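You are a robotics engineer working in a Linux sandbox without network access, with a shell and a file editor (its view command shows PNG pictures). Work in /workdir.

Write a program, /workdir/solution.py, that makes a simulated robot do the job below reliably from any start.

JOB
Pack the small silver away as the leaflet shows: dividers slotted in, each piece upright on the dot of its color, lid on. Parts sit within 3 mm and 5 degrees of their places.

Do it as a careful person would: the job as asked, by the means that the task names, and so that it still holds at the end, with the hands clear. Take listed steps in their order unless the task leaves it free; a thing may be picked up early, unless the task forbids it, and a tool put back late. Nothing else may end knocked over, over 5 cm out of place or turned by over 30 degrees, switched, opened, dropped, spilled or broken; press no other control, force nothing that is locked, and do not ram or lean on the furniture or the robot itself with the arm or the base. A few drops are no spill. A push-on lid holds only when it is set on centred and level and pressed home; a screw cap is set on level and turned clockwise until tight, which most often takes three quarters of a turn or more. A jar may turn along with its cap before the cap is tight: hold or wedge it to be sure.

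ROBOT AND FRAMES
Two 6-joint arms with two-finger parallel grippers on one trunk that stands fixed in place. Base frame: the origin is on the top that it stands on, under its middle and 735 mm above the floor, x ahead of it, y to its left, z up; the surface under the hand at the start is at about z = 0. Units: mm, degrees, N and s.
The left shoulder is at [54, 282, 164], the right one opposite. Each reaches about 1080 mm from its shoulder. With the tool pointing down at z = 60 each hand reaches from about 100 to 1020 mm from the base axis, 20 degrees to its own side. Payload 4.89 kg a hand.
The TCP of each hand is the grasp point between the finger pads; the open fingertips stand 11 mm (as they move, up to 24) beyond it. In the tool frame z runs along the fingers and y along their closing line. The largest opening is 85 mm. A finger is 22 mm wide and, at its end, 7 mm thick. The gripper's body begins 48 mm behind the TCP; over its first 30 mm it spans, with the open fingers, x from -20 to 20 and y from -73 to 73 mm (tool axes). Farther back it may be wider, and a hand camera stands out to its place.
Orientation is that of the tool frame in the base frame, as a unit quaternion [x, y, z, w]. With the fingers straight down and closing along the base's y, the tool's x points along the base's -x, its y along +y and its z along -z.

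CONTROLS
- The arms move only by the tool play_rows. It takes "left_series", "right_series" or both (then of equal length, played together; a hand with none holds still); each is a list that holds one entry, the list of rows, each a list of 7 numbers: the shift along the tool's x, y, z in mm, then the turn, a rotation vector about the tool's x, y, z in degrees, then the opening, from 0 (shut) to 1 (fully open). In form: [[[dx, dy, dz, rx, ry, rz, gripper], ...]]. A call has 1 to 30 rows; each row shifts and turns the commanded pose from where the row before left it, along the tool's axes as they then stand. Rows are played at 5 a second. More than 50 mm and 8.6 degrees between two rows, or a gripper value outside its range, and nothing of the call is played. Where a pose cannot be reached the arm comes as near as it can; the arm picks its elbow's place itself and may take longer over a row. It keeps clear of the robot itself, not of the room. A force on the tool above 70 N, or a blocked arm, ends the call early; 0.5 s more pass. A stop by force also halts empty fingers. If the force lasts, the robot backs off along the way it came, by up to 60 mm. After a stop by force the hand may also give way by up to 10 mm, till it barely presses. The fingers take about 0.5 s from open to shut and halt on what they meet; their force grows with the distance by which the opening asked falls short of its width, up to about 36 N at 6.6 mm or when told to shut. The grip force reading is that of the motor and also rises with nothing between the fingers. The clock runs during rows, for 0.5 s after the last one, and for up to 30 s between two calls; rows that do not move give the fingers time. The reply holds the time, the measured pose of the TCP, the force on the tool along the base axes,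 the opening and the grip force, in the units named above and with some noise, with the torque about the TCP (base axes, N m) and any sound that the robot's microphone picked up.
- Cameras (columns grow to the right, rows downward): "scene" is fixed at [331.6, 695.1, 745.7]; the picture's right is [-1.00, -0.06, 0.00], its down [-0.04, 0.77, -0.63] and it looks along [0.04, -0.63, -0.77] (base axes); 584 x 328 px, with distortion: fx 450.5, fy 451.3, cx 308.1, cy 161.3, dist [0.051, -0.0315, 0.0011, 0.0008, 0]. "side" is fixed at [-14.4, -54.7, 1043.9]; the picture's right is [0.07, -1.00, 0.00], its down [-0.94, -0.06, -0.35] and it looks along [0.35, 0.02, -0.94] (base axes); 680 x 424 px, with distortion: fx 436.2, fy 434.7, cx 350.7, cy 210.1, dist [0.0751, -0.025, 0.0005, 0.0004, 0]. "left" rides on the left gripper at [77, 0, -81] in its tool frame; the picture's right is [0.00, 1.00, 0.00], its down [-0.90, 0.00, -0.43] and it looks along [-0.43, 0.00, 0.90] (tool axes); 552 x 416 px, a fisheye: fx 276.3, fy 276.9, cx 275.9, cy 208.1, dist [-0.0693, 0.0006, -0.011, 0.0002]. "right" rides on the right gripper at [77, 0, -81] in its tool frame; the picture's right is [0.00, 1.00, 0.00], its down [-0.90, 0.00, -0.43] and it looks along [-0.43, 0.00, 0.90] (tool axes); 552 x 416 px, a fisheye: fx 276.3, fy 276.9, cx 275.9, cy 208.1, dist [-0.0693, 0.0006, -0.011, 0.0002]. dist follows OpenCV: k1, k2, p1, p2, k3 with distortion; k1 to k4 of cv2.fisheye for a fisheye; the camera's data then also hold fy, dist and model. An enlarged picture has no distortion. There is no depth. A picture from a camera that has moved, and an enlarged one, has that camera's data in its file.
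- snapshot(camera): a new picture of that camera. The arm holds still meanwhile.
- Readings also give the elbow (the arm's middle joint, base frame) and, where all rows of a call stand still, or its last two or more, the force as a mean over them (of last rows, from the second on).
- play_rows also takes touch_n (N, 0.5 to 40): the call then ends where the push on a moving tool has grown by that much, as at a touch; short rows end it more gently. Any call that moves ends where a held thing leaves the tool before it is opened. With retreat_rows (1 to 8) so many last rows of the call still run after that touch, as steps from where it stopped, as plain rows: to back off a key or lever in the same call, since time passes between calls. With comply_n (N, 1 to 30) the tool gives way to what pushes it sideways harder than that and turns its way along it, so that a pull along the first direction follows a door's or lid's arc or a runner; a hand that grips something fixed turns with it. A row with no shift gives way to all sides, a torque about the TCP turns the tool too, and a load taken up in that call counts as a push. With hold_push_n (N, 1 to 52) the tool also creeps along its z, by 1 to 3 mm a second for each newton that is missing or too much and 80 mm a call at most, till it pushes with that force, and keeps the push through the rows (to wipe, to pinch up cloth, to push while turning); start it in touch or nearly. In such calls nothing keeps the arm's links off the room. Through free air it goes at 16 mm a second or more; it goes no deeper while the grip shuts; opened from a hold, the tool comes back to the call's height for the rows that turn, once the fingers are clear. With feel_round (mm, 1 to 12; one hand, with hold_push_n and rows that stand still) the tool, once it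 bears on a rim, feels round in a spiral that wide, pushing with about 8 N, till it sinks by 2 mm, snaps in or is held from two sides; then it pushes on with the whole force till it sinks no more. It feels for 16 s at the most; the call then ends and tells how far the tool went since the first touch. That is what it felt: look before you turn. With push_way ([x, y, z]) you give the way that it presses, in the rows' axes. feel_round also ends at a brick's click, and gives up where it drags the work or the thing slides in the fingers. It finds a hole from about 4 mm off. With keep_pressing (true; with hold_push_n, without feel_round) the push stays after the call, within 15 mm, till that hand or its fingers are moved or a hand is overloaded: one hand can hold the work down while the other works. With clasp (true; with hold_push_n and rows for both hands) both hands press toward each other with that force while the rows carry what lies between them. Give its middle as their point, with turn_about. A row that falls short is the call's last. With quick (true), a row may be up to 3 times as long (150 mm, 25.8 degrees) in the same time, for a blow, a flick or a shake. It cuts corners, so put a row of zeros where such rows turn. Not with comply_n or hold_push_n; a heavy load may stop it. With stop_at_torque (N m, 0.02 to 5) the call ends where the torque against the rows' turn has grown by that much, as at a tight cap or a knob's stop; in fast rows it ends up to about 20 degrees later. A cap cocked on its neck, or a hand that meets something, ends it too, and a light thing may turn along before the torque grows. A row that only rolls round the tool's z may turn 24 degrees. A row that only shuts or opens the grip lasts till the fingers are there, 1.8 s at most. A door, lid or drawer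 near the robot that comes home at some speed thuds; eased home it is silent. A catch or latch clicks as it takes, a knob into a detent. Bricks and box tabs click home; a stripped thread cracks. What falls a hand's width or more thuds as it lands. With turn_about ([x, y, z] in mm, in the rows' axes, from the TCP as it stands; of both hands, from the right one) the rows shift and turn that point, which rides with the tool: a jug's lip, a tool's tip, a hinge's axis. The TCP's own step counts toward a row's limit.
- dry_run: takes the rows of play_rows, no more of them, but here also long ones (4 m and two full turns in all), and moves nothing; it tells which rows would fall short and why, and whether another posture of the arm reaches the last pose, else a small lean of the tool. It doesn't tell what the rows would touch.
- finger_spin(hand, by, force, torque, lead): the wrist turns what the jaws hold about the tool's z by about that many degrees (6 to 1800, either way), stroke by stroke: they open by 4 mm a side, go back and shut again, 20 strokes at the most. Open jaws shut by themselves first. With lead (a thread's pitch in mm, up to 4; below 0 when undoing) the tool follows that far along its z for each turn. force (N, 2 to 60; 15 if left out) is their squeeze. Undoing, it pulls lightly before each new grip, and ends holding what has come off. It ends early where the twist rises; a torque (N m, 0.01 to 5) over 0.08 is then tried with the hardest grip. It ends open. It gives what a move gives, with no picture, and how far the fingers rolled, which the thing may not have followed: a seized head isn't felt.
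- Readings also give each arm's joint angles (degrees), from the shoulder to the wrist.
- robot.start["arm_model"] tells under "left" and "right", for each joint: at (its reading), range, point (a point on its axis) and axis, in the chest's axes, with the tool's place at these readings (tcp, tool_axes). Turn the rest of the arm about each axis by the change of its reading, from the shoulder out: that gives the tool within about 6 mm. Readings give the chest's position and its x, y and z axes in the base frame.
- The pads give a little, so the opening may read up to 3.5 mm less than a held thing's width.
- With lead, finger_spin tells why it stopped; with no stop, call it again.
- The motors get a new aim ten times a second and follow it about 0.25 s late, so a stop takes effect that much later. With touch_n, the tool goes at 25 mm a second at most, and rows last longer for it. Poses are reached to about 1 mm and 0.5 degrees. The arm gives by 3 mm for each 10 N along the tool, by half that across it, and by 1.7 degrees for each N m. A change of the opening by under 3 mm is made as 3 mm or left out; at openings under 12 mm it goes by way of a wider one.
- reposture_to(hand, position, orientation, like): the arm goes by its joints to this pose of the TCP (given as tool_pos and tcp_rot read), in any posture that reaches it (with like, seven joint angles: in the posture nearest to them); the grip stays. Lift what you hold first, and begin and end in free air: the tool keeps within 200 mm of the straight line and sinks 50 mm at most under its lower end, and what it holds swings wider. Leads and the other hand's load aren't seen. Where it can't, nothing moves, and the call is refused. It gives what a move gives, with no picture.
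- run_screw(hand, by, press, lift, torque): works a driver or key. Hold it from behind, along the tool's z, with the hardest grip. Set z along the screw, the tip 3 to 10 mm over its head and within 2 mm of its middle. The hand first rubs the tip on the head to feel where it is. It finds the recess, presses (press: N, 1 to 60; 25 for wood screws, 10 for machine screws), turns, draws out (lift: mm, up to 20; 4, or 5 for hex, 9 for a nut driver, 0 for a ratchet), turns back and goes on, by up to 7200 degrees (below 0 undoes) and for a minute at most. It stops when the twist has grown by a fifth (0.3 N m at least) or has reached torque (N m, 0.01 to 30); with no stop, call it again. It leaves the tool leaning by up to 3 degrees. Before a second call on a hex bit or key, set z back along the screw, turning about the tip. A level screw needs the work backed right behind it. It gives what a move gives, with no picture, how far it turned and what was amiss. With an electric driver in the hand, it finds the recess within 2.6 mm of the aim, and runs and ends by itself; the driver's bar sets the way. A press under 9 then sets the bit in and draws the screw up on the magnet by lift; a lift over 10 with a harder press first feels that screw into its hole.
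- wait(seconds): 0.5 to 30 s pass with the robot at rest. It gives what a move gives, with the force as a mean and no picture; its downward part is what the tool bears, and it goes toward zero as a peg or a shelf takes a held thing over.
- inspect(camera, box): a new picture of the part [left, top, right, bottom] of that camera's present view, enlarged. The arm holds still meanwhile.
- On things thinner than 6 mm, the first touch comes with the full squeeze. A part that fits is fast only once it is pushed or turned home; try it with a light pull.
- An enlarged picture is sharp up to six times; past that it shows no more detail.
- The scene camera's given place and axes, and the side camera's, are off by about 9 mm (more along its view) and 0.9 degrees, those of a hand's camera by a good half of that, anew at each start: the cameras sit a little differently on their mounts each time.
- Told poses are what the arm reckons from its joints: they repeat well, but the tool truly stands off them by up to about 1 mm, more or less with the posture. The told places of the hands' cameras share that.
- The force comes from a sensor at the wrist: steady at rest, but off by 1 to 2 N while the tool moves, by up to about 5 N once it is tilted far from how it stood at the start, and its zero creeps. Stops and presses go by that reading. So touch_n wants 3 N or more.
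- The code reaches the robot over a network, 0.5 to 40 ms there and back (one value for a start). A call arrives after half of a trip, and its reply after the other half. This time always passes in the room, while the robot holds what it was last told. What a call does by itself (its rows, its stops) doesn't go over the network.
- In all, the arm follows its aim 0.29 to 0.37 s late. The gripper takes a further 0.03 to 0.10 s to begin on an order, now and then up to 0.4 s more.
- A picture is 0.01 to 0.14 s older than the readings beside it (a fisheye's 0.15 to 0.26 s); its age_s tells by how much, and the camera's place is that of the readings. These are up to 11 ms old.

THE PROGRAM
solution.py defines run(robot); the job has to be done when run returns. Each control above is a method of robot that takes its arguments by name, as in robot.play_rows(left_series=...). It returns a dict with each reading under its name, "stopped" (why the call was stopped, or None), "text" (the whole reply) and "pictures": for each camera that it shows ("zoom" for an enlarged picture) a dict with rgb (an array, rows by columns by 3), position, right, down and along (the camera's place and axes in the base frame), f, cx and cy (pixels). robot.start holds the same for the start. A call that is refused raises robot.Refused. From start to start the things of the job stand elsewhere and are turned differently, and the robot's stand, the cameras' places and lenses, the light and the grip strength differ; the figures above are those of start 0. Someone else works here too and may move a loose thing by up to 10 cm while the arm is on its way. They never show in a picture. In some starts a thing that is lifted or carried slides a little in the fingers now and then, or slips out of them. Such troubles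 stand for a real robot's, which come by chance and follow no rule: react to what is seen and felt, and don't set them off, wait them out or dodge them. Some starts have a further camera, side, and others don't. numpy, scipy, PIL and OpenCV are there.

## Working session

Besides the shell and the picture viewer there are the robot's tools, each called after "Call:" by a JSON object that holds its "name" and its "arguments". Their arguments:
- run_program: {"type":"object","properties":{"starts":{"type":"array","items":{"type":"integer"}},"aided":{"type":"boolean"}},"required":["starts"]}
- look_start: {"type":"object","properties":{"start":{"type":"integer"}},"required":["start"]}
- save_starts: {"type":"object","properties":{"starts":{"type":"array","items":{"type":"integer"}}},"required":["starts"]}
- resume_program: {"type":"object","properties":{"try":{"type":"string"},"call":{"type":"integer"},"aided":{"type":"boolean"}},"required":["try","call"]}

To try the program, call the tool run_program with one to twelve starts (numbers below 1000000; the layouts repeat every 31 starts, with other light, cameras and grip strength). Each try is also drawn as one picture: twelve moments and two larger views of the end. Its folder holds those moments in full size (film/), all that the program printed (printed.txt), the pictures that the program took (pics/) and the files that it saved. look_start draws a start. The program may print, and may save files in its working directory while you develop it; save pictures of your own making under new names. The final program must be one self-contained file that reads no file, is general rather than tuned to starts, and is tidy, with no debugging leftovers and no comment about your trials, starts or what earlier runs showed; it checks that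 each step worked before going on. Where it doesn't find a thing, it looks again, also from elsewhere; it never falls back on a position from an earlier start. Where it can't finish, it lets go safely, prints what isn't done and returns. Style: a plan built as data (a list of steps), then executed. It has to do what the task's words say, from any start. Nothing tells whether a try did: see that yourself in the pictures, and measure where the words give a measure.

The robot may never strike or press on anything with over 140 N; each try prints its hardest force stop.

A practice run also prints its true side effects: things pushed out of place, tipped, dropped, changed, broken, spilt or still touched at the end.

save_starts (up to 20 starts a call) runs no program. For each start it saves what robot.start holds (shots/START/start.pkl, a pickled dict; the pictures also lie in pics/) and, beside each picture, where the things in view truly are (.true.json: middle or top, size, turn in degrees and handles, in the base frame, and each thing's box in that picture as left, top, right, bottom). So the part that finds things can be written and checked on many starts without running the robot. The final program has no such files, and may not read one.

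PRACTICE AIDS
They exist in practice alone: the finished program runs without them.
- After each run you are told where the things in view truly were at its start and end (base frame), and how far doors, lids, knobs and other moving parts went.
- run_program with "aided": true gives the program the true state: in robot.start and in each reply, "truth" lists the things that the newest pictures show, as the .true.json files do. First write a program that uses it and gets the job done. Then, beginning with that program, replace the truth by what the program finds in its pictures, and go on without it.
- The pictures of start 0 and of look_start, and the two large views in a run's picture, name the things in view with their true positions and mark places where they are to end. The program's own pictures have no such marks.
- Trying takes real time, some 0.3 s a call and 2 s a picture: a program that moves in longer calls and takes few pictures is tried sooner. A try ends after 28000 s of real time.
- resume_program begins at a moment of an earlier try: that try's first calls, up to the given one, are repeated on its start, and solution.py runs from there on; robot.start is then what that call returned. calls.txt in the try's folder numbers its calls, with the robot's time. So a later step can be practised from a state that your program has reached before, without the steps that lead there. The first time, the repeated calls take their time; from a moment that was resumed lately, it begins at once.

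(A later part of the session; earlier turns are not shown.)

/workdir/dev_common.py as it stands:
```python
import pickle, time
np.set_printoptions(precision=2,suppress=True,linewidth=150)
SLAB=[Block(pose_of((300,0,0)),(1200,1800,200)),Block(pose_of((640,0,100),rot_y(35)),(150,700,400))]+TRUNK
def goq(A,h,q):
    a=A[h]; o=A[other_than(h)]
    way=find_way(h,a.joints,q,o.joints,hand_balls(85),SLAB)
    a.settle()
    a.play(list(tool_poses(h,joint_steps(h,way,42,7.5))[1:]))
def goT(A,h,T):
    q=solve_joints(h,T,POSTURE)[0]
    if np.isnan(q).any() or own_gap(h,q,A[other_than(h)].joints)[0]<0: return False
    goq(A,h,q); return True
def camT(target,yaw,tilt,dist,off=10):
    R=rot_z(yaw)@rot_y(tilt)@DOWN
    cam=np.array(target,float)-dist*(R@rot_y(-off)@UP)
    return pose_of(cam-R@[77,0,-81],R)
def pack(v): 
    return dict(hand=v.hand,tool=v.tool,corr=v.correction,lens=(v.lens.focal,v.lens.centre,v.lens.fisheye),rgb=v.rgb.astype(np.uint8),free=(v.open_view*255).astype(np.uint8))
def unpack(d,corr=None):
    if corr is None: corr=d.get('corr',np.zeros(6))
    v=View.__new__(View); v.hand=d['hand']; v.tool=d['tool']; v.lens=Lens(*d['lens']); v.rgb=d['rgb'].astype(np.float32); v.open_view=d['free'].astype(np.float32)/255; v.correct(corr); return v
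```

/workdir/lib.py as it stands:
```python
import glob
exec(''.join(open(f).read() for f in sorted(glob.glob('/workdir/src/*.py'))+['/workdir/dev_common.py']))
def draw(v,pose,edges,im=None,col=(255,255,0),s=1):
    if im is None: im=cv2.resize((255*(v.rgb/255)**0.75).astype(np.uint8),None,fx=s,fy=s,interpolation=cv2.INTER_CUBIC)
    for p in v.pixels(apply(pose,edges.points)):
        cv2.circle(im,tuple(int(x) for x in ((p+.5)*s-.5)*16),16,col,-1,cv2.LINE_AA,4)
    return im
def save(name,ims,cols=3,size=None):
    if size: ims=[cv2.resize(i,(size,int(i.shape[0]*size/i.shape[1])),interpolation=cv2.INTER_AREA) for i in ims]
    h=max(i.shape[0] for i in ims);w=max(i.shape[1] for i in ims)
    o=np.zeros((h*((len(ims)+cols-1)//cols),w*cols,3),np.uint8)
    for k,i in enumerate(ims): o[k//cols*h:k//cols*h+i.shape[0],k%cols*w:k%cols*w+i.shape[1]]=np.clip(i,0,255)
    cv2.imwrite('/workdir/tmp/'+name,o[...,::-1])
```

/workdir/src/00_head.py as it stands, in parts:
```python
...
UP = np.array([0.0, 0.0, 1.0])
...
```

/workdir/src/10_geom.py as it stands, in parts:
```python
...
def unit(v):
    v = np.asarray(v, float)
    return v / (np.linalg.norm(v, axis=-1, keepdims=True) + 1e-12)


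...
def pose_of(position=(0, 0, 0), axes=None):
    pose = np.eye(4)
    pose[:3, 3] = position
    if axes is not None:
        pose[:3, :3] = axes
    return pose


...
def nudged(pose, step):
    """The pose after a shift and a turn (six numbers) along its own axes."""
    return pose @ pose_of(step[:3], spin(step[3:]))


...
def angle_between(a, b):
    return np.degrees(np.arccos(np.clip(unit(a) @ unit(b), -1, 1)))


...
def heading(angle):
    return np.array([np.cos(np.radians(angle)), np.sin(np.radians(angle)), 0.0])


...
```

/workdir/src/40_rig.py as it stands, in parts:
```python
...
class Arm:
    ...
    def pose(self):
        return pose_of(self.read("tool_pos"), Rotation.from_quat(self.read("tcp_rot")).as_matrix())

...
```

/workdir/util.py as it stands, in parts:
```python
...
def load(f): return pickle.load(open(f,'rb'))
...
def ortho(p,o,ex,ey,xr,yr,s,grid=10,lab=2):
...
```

View /workdir/tmp/a.png

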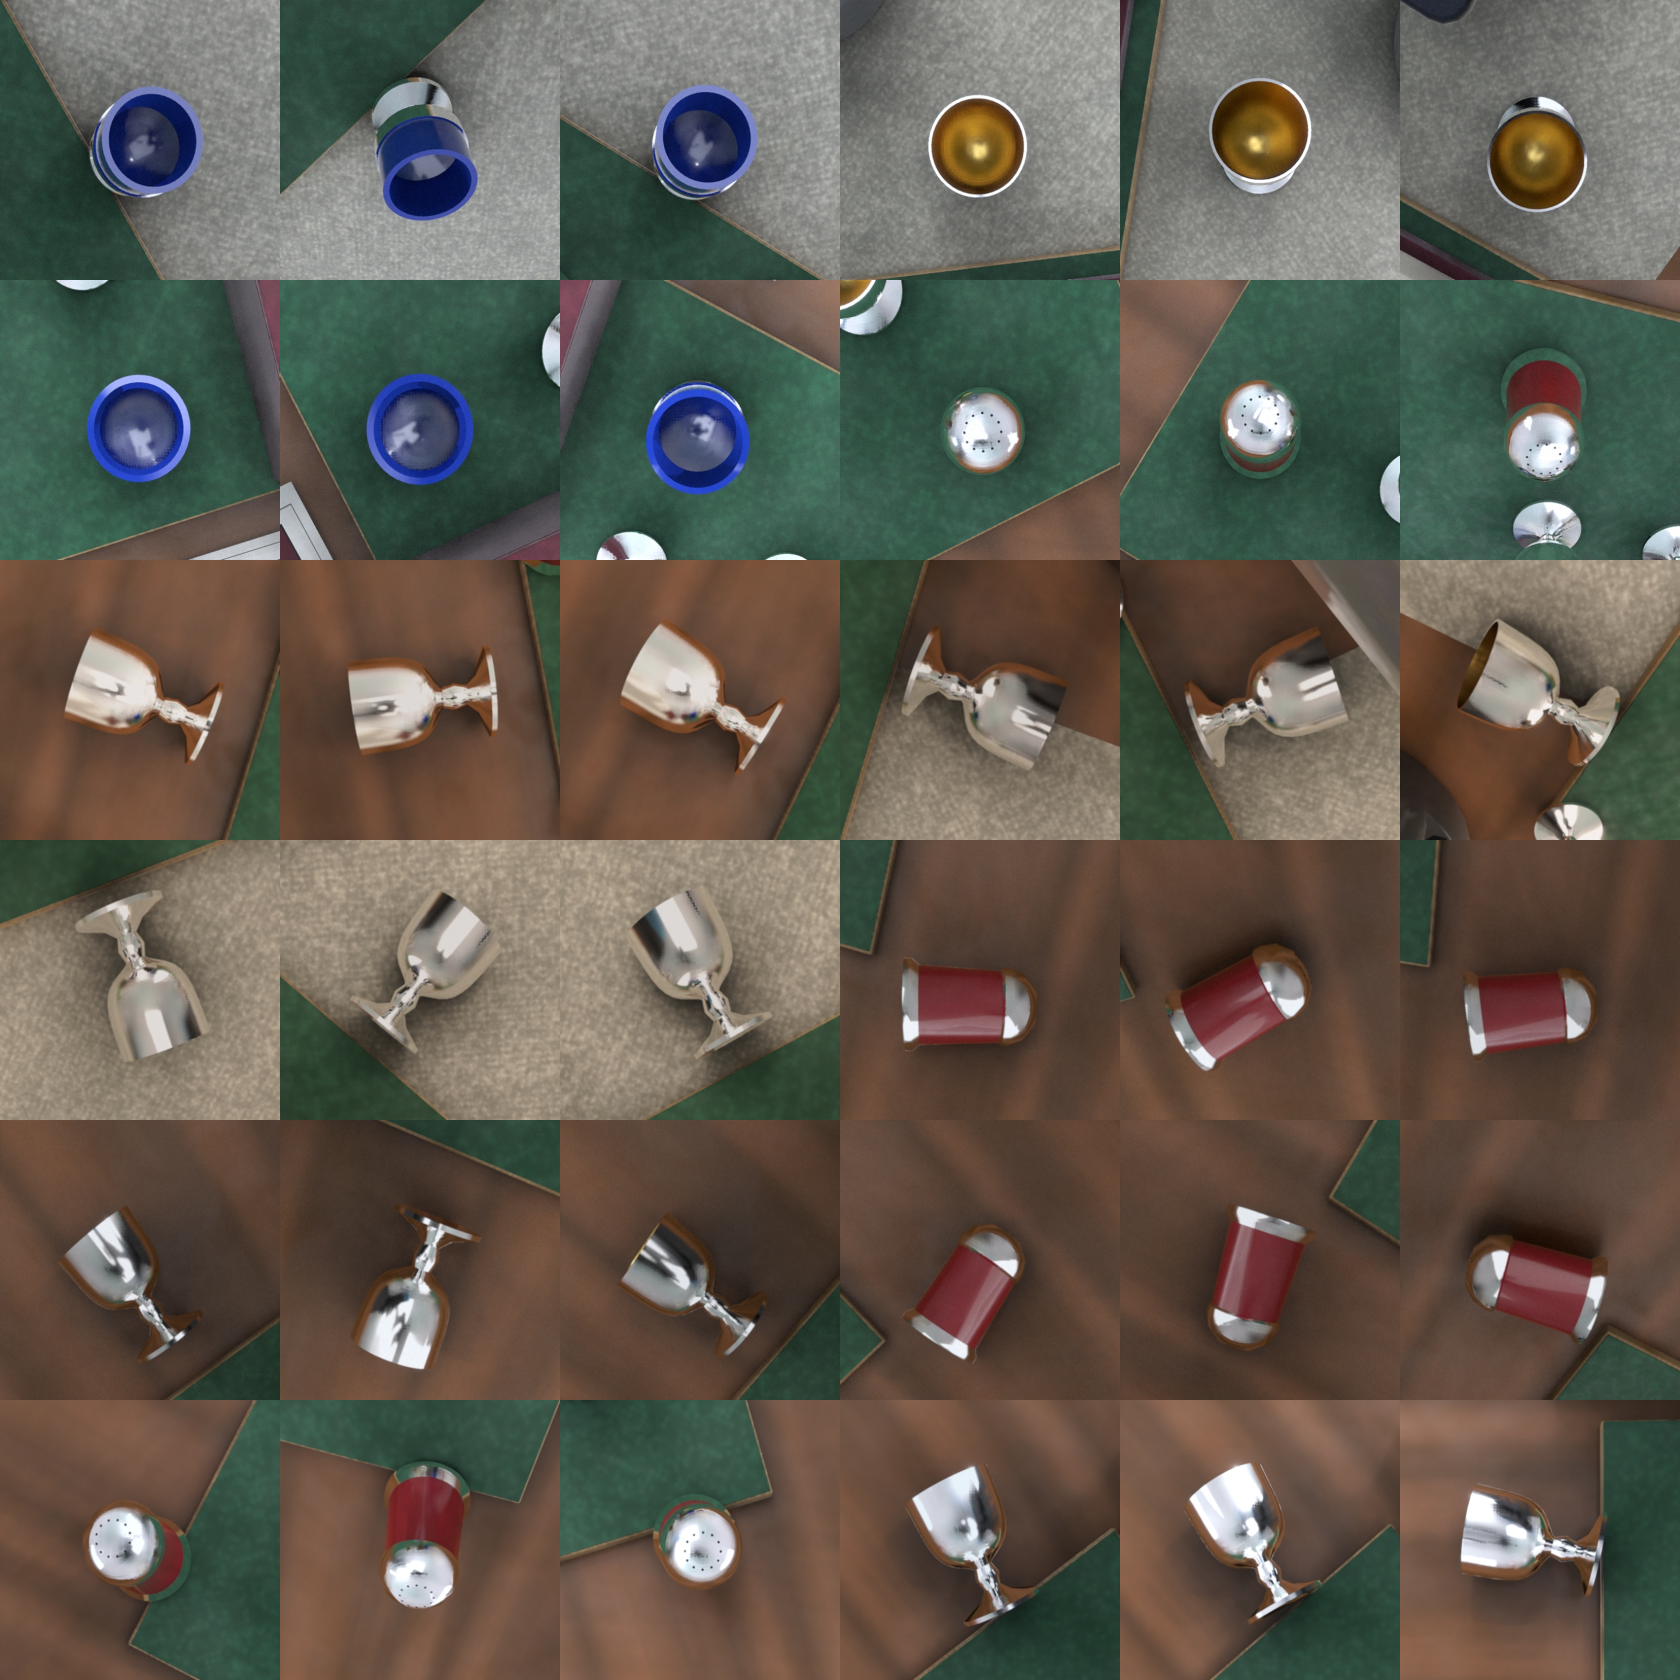

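```bash
cd /workdir; cat > t5.py <<'E'
from lib import *
import util
def P(v): return dict(position=v.eye,right=v.pose[:3,0],down=v.pose[:3,1],along=v.pose[:3,2],f=v.lens.focal[0],cx=v.lens.centre[0],cy=v.lens.centre[1],rgb=v.rgb.astype(np.uint8))
ims=[]
for s,i,k,a in ((12,0,0,-3),(29,0,0,-26)):
    D=pickle.load(open(f'data/d{s}.pkl','rb')); t,vs=D['close'][i]; v=unpack(vs[k])
    ax=heading(t['yaw']-90); c=np.array(t['centre'])
    side=unit(np.cross(ax,v.eye-c))
    ims.append(util.ortho(P(v),c-28*ax,side,-ax,(-25,25),(-62,6),10,grid=5,lab=1)[...,::-1])
corr={'right':np.array([2.62,6.71,6.63,-.83,-.19,-.53])}
def pic(f,h):
    p=util.load(f); C=nudged(pose_of(p['position'],np.array([p['right'],p['down'],p['along']]).T),corr[h])
    p=dict(p,position=C[:3,3],right=C[:3,0],down=C[:3,1],along=C[:3,2]); return p
p=pic('runs/004_start0/p2.pkl','right'); c=np.array([412,-168,8.]); side=unit(np.cross(UP,p['position']-c))
ims.append(util.ortho(p,c,side,-UP,(-25,25),(-62,6),10,grid=5,lab=1)[...,::-1])
print(angle_between(UP,p['position']-c-[0,0,30]))
save('a.png',ims,3)
E
python t5.py
```

```text
59.12374029275628
```

View /workdir/tmp/a.png

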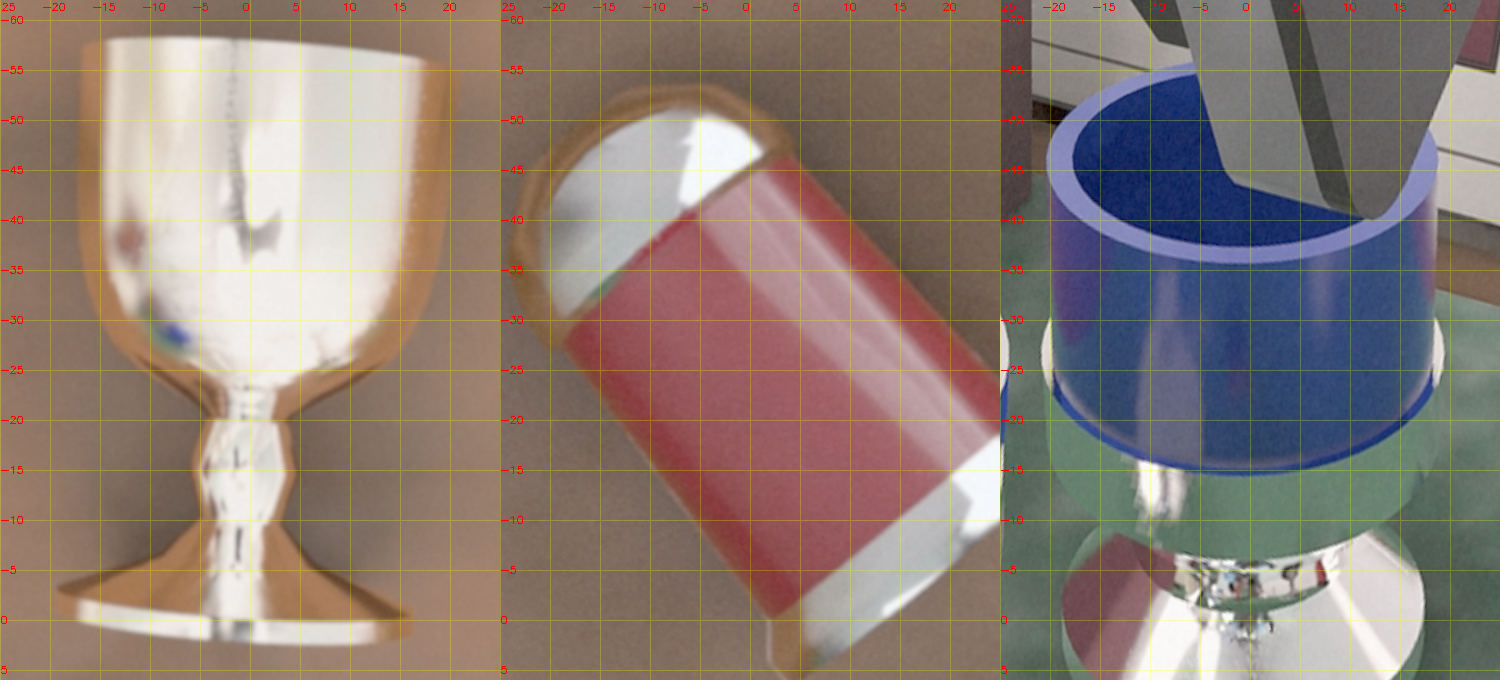

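```bash
cd /workdir && ls && wc -l src/* && cat src/00_head.py src/10_geom.py src/20_arm.py src/25_shape.py
```

```text
base.py
data
dev_common.py
e1.py
lib.py
mk.sh
mo.py
mont.py
pics
runs
shots
solution.py
src
start0
t1.py
t2.py
t3.py
t4.py
t5.py
tmp
util.py
   21 src/00_head.py
   91 src/10_geom.py
   67 src/20_arm.py
  127 src/25_shape.py
  221 src/30_cam.py
  177 src/40_rig.py
   84 src/50_box.py
  788 total
"""Packs the box of small silver: dividers, cups, pepper pots, salt cellars, lid.

Lengths are in mm and angles in degrees. A pose is a 4 x 4 matrix in the base frame.
"""
import itertools
from dataclasses import dataclass, field

import cv2
import numpy as np
from scipy import ndimage
from scipy.optimize import least_squares
from scipy.spatial.transform import Rotation

HANDS = ("left", "right")
UP = np.array([0.0, 0.0, 1.0])


class Trouble(Exception):
    """A step did not work out; it may be tried again."""


# ---------------------------------------------------------------- geometry

def unit(v):
    v = np.asarray(v, float)
    return v / (np.linalg.norm(v, axis=-1, keepdims=True) + 1e-12)


def spin(vector):
    """Rotation matrix of a rotation vector."""
    return Rotation.from_rotvec(vector, degrees=True).as_matrix()


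def turn_of(matrix):
    """Rotation vector of a rotation matrix."""
    return Rotation.from_matrix(matrix).as_rotvec(degrees=True)


def rot_x(angle):
    return spin([angle, 0, 0])


def rot_y(angle):
    return spin([0, angle, 0])


def rot_z(angle):
    return spin([0, 0, angle])


def pose_of(position=(0, 0, 0), axes=None):
    pose = np.eye(4)
    pose[:3, 3] = position
    if axes is not None:
        pose[:3, :3] = axes
    return pose


def inverse(pose):
    return pose_of(-pose[:3, :3].T @ pose[:3, 3], pose[:3, :3].T)


def apply(pose, points):
    return np.asarray(points, float) @ pose[:3, :3].T + pose[:3, 3]


def shifted(pose, shift):
    return pose_of(pose[:3, 3] + shift, pose[:3, :3])


def nudged(pose, step):
    """The pose after a shift and a turn (six numbers) along its own axes."""
    return pose @ pose_of(step[:3], spin(step[3:]))


def between(a, b, share):
    turn = turn_of(a[:3, :3].T @ b[:3, :3])
    return pose_of(a[:3, 3] + share * (b[:3, 3] - a[:3, 3]), a[:3, :3] @ spin(share * turn))


def apart(a, b):
    """Distance and angle between two poses."""
    return np.linalg.norm(a[:3, 3] - b[:3, 3]), np.linalg.norm(turn_of(a[:3, :3].T @ b[:3, :3]))


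def angle_between(a, b):
    return np.degrees(np.arccos(np.clip(unit(a) @ unit(b), -1, 1)))


def wrap(angle):
    return (angle + 180) % 360 - 180


def heading(angle):
    return np.array([np.cos(np.radians(angle)), np.sin(np.radians(angle)), 0.0])


def yaw_of(pose):
    return np.degrees(np.arctan2(pose[1, 0], pose[0, 0]))


def tipping(axis):
    """The shortest rotation that takes straight up to this axis."""
    pivot = np.cross(UP, axis)
    if np.linalg.norm(pivot) < 1e-9:
        pivot = np.array([1.0, 0.0, 0.0])
    return spin(unit(pivot) * angle_between(UP, axis))


DOWN = rot_y(180)


# ---------------------------------------------------------------- the arms

ARM_FOOT = {"left": np.array([60.0, 420.0, 0.0]), "right": np.array([60.0, -420.0, 0.0])}
MIRROR = {"left": np.array([1.0, -1.0, 1.0]), "right": np.ones(3)}
SHOULDER_Z, UPPER_ARM, FOREARM, WRIST_ASIDE, WRIST_LINK, TOOL_LENGTH = 164, 425, 392, 134, 100, 242
JOINT_LOW = np.array([-170, -95, 2, -66, -170, -175]) + 2.0
JOINT_HIGH = np.array([170, 112, 164, 273, 170, 175]) - 2.0


def skeleton(hand, joints):
    """Points along the arm, its sideways axis and the tool's poses, for rows of joint angles."""
    q = np.radians(np.atleast_2d(joints)).T
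    ahead = np.stack([np.cos(q[0]), np.sin(q[0]), 0 * q[0]], 1)
    aside = np.stack([-np.sin(q[0]), np.cos(q[0]), 0 * q[0]], 1)

    def mix(angle, a, b):
        return np.cos(angle)[:, None] * a + np.sin(angle)[:, None] * b

    pitch = q[1] + q[2] - q[3]
    link, below = mix(pitch, ahead, -UP), mix(pitch, -UP, -ahead)
    tool_z, across = mix(q[4], aside, below), mix(q[4], -below, aside)
    tool_x, tool_y = mix(q[5], -link, across), mix(q[5], across, link)
    shoulder = ARM_FOOT["right"] + SHOULDER_Z * UP + 0 * ahead
    elbow = shoulder + UPPER_ARM * mix(q[1], UP, ahead)
    wrist = elbow + FOREARM * mix(q[1] + q[2], UP, ahead)
    knuckle = wrist + WRIST_ASIDE * aside + WRIST_LINK * link
    m = MIRROR[hand]
    tool = np.tile(np.eye(4), (len(ahead), 1, 1))
    tool[:, :3] = np.stack([tool_x, tool_y * m[1], tool_z, knuckle + TOOL_LENGTH * tool_z], 2) * m[:, None]
    return shoulder * m, elbow * m, wrist * m, knuckle * m, aside * m, tool


def tool_poses(hand, joints):
    return skeleton(hand, joints)[-1]


def solve_joints(hand, poses, posture):
    """Joint angles for tool poses, NaN where out of reach. The posture is (shoulder, wrist), each +1 or -1."""
    poses = np.reshape(poses, (-1, 4, 4))
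    m = MIRROR[hand]
    tool_x, tool_z = poses[:, :3, 0] * m, poses[:, :3, 2] * m
    knuckle = poses[:, :3, 3] * m - TOOL_LENGTH * tool_z - ARM_FOOT["right"] - SHOULDER_Z * UP
    with np.errstate(invalid="ignore"):
        forward = posture[0] * np.sqrt(knuckle[:, 0] ** 2 + knuckle[:, 1] ** 2 - WRIST_ASIDE ** 2)
        q0 = np.arctan2(knuckle[:, 1], knuckle[:, 0]) - np.arctan2(WRIST_ASIDE, forward)
        ahead = np.stack([np.cos(q0), np.sin(q0), 0 * q0], 1)
        aside = np.cross(UP, ahead)
        q4 = posture[1] * np.arccos(np.clip((tool_z * aside).sum(1), -1, 1))
        pitch = np.arctan2(-posture[1] * (tool_z * ahead).sum(1), -posture[1] * tool_z[:, 2])
        link = np.cos(pitch)[:, None] * ahead - np.sin(pitch)[:, None] * UP
        q5 = np.arctan2((tool_x * np.cross(link, tool_z)).sum(1), -(tool_x * link).sum(1))
        out, up = forward - WRIST_LINK * np.cos(pitch), knuckle[:, 2] + WRIST_LINK * np.sin(pitch)
        q2 = np.arccos((out ** 2 + up ** 2 - UPPER_ARM ** 2 - FOREARM ** 2) / (2 * UPPER_ARM * FOREARM))
        q1 = np.arctan2(out, up) - np.arctan2(FOREARM * np.sin(q2), UPPER_ARM + FOREARM * np.cos(q2))
    joints = np.degrees(np.stack([q0, q1, q2, q1 + q2 - pitch, q4, q5], 1))
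    middle = (JOINT_LOW + JOINT_HIGH) / 2
    joints = middle + wrap(joints - middle)
    joints[~((joints >= JOINT_LOW) & (joints <= JOINT_HIGH)).all(1)] = np.nan
    return joints


def posture_of(joints):
    q = np.radians(joints)
    forward = UPPER_ARM * np.sin(q[1]) + FOREARM * np.sin(q[1] + q[2]) + WRIST_LINK * np.cos(q[1] + q[2] - q[3])
    return (1 if forward >= 0 else -1), (1 if q[4] >= 0 else -1)


# ---------------------------------------------------------------- shapes and clearances

FULL_OPENING = 85.0
PARKED = np.array([-160.0, -12.0, 112.0, 100.0, 90.0, 0.0])


def fingertip(opening):
    """How far the fingertips stand beyond the TCP."""
    return 24.3 - 57.15 * (0.996 - np.sqrt(1 - (opening / 114.3 - 0.087) ** 2))


def beads(a, b, radius, gap=1.0):
    """Balls (x, y, z, radius) in a row from a to b."""
    count = int(np.ceil(np.linalg.norm(np.subtract(b, a)) / (gap * radius))) + 1
    return np.c_[np.linspace(a, b, count), np.full(count, radius)]


def hand_balls(opening):
    """The gripper with its camera as balls in the tool frame."""
    tip, pad = fingertip(opening), opening / 2
    knee = 69 + 4 * opening / FULL_OPENING
    balls = [beads((0, 0, -120), (0, 0, -220), 40, 0.7), beads((0, -18, -78), (0, 18, -78), 25),
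             beads((0, -12, -60), (0, 12, -60), 15), beads((45, 0, -122), (70, 0, -108), 9, 1.5),
             [(81, 0, -98, 20)]]
    for side in (-1, 1):
        balls += [beads((-43, 8 * side, -88), (-43, 8 * side, -112), 14, 1.7)]
        for x in (-8, 0, 8):
            balls += [beads((x, side * (pad + 3.5), tip - 3.2), (x, side * (pad + 3.5), tip - 34), 3.7, 2.1)]
        for x in (-5, 5):
            heel = (1.3 * x, side * (pad + 25), tip - 50)
            balls += [beads((x, side * (pad + 8), tip - 11), (x, side * (pad + 8), tip - 36), 5.5, 1.6),
                      beads((1.3 * x, side * (pad + 6), tip - 45), heel, 8, 1.4),
                      beads(heel, (1.6 * x, side * (knee - 8), -76), 9, 1.6)]
    return np.concatenate(balls)


def arm_rods(hand, joints):
    """The arm's links as rods (ends, ends, radius), from the foot to the wrist."""
    shoulder, elbow, wrist, knuckle, aside, tool = skeleton(hand, joints)
    bend = wrist + WRIST_ASIDE * aside
    return [(shoulder - 100 * UP, shoulder + 15 * UP, 62), (shoulder + 38 * aside, shoulder + 158 * aside, 60),
            (shoulder + 138 * aside, elbow + 138 * aside, 50), (elbow + 27 * aside, elbow + 147 * aside, 57),
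            (elbow + 7 * aside, wrist + 7 * aside, 40), (wrist - 13 * aside, wrist + 127 * aside, 41),
            (bend + 0.1 * (bend - knuckle), knuckle, 41),
            (knuckle - 25 * tool[:, :3, 2], knuckle + 40 * tool[:, :3, 2], 41)]


def rod_balls(rods, count):
    share = np.linspace(0, 1, count)[None, :, None]
    centres = np.concatenate([a[:, None] + share * (b - a)[:, None] for a, b, _ in rods], 1)
    return centres, np.repeat([radius for _, _, radius in rods], count)


@dataclass
class Rod:
    a: np.ndarray
    b: np.ndarray
    radius: float

    def distance(self, points):
        along = np.subtract(self.b, self.a)
        offset = points - self.a
        share = np.clip((offset * along).sum(-1) / ((along * along).sum(-1) + 1e-9), 0, 1)
        return np.linalg.norm(offset - share[..., None] * along, axis=-1) - self.radius


@dataclass
class Block:
    pose: np.ndarray
    size: tuple

    def distance(self, points):
        beyond = np.abs(apply(inverse(self.pose), points)) - np.divide(self.size, 2)
        return np.linalg.norm(np.maximum(beyond, 0), axis=-1) + np.minimum(beyond.max(-1), 0)


@dataclass
class Drum:
    pose: np.ndarray
    radius: float
    height: float

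    def distance(self, points):
        local = apply(inverse(self.pose), points)
        out = np.hypot(local[..., 0], local[..., 1]) - self.radius
        over = np.abs(local[..., 2] - self.height / 2) - self.height / 2
        return np.hypot(np.maximum(out, 0), np.maximum(over, 0)) + np.minimum(np.maximum(out, over), 0)


TRUNK = [Drum(pose_of(), 51, 66), Block(pose_of((-18, 0, 84)), (190, 50, 38)),
         Rod(np.array([0.0, 0.0, 100.0]), np.array([-240.0, 0.0, 1000.0]), 19)]
TRUNK += [Drum(pose_of(ARM_FOOT[hand]), 76, 40) for hand in HANDS]


def other_than(hand):
    return HANDS[1 - HANDS.index(hand)]


def balls_at(poses, balls):
    return np.einsum("nij,kj->nki", poses[:, :3, :3], balls[:, :3]) + poses[:, None, :3, 3]


def gap_to(solids, centres, radii):
    """For each row of balls, the least gap to any of the solids."""
    gap = np.full(len(centres), 999.0)
    for solid in solids:
        gap = np.minimum(gap, (solid.distance(centres) - radii).min(1))
    return gap


def own_gap(hand, joints, other_joints):
    """Room left beyond what the robot insists on between this arm and the rest of itself."""
    rods = arm_rods(hand, joints)
    own = [Rod(a[:, None], b[:, None], radius) for a, b, radius in rods]
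    other = [Rod(a[0], b[0], radius) for a, b, radius in arm_rods(other_than(hand), other_joints)]
    grip = balls_at(tool_poses(hand, joints), HAND_HULL), HAND_HULL[:, 3]
    wrist, links = rod_balls(rods[5:], 4), rod_balls(rods[2:5], 9)
    return np.min([gap_to(other + own[:3] + own[4:5], *grip) - 22, gap_to(TRUNK[2:3], *grip) - 10,
                   gap_to(other + own[:2] + TRUNK[2:3], *wrist) - 16, gap_to(other + TRUNK[2:3], *links) - 20], 0)


HAND_HULL = np.concatenate(
    [beads((0, 0, -120), (0, 0, -220), 41), [(81, 0, -98, 20), (-43, 0, -92, 18), (0, 0, -75, 30)]]
    + [beads((0, 47 * side, 4), (0, 51 * side, -25), 11) for side in (-1, 1)]
    + [beads((0, 62 * side, -40), (0, 58 * side, -76), 16) for side in (-1, 1)])
```

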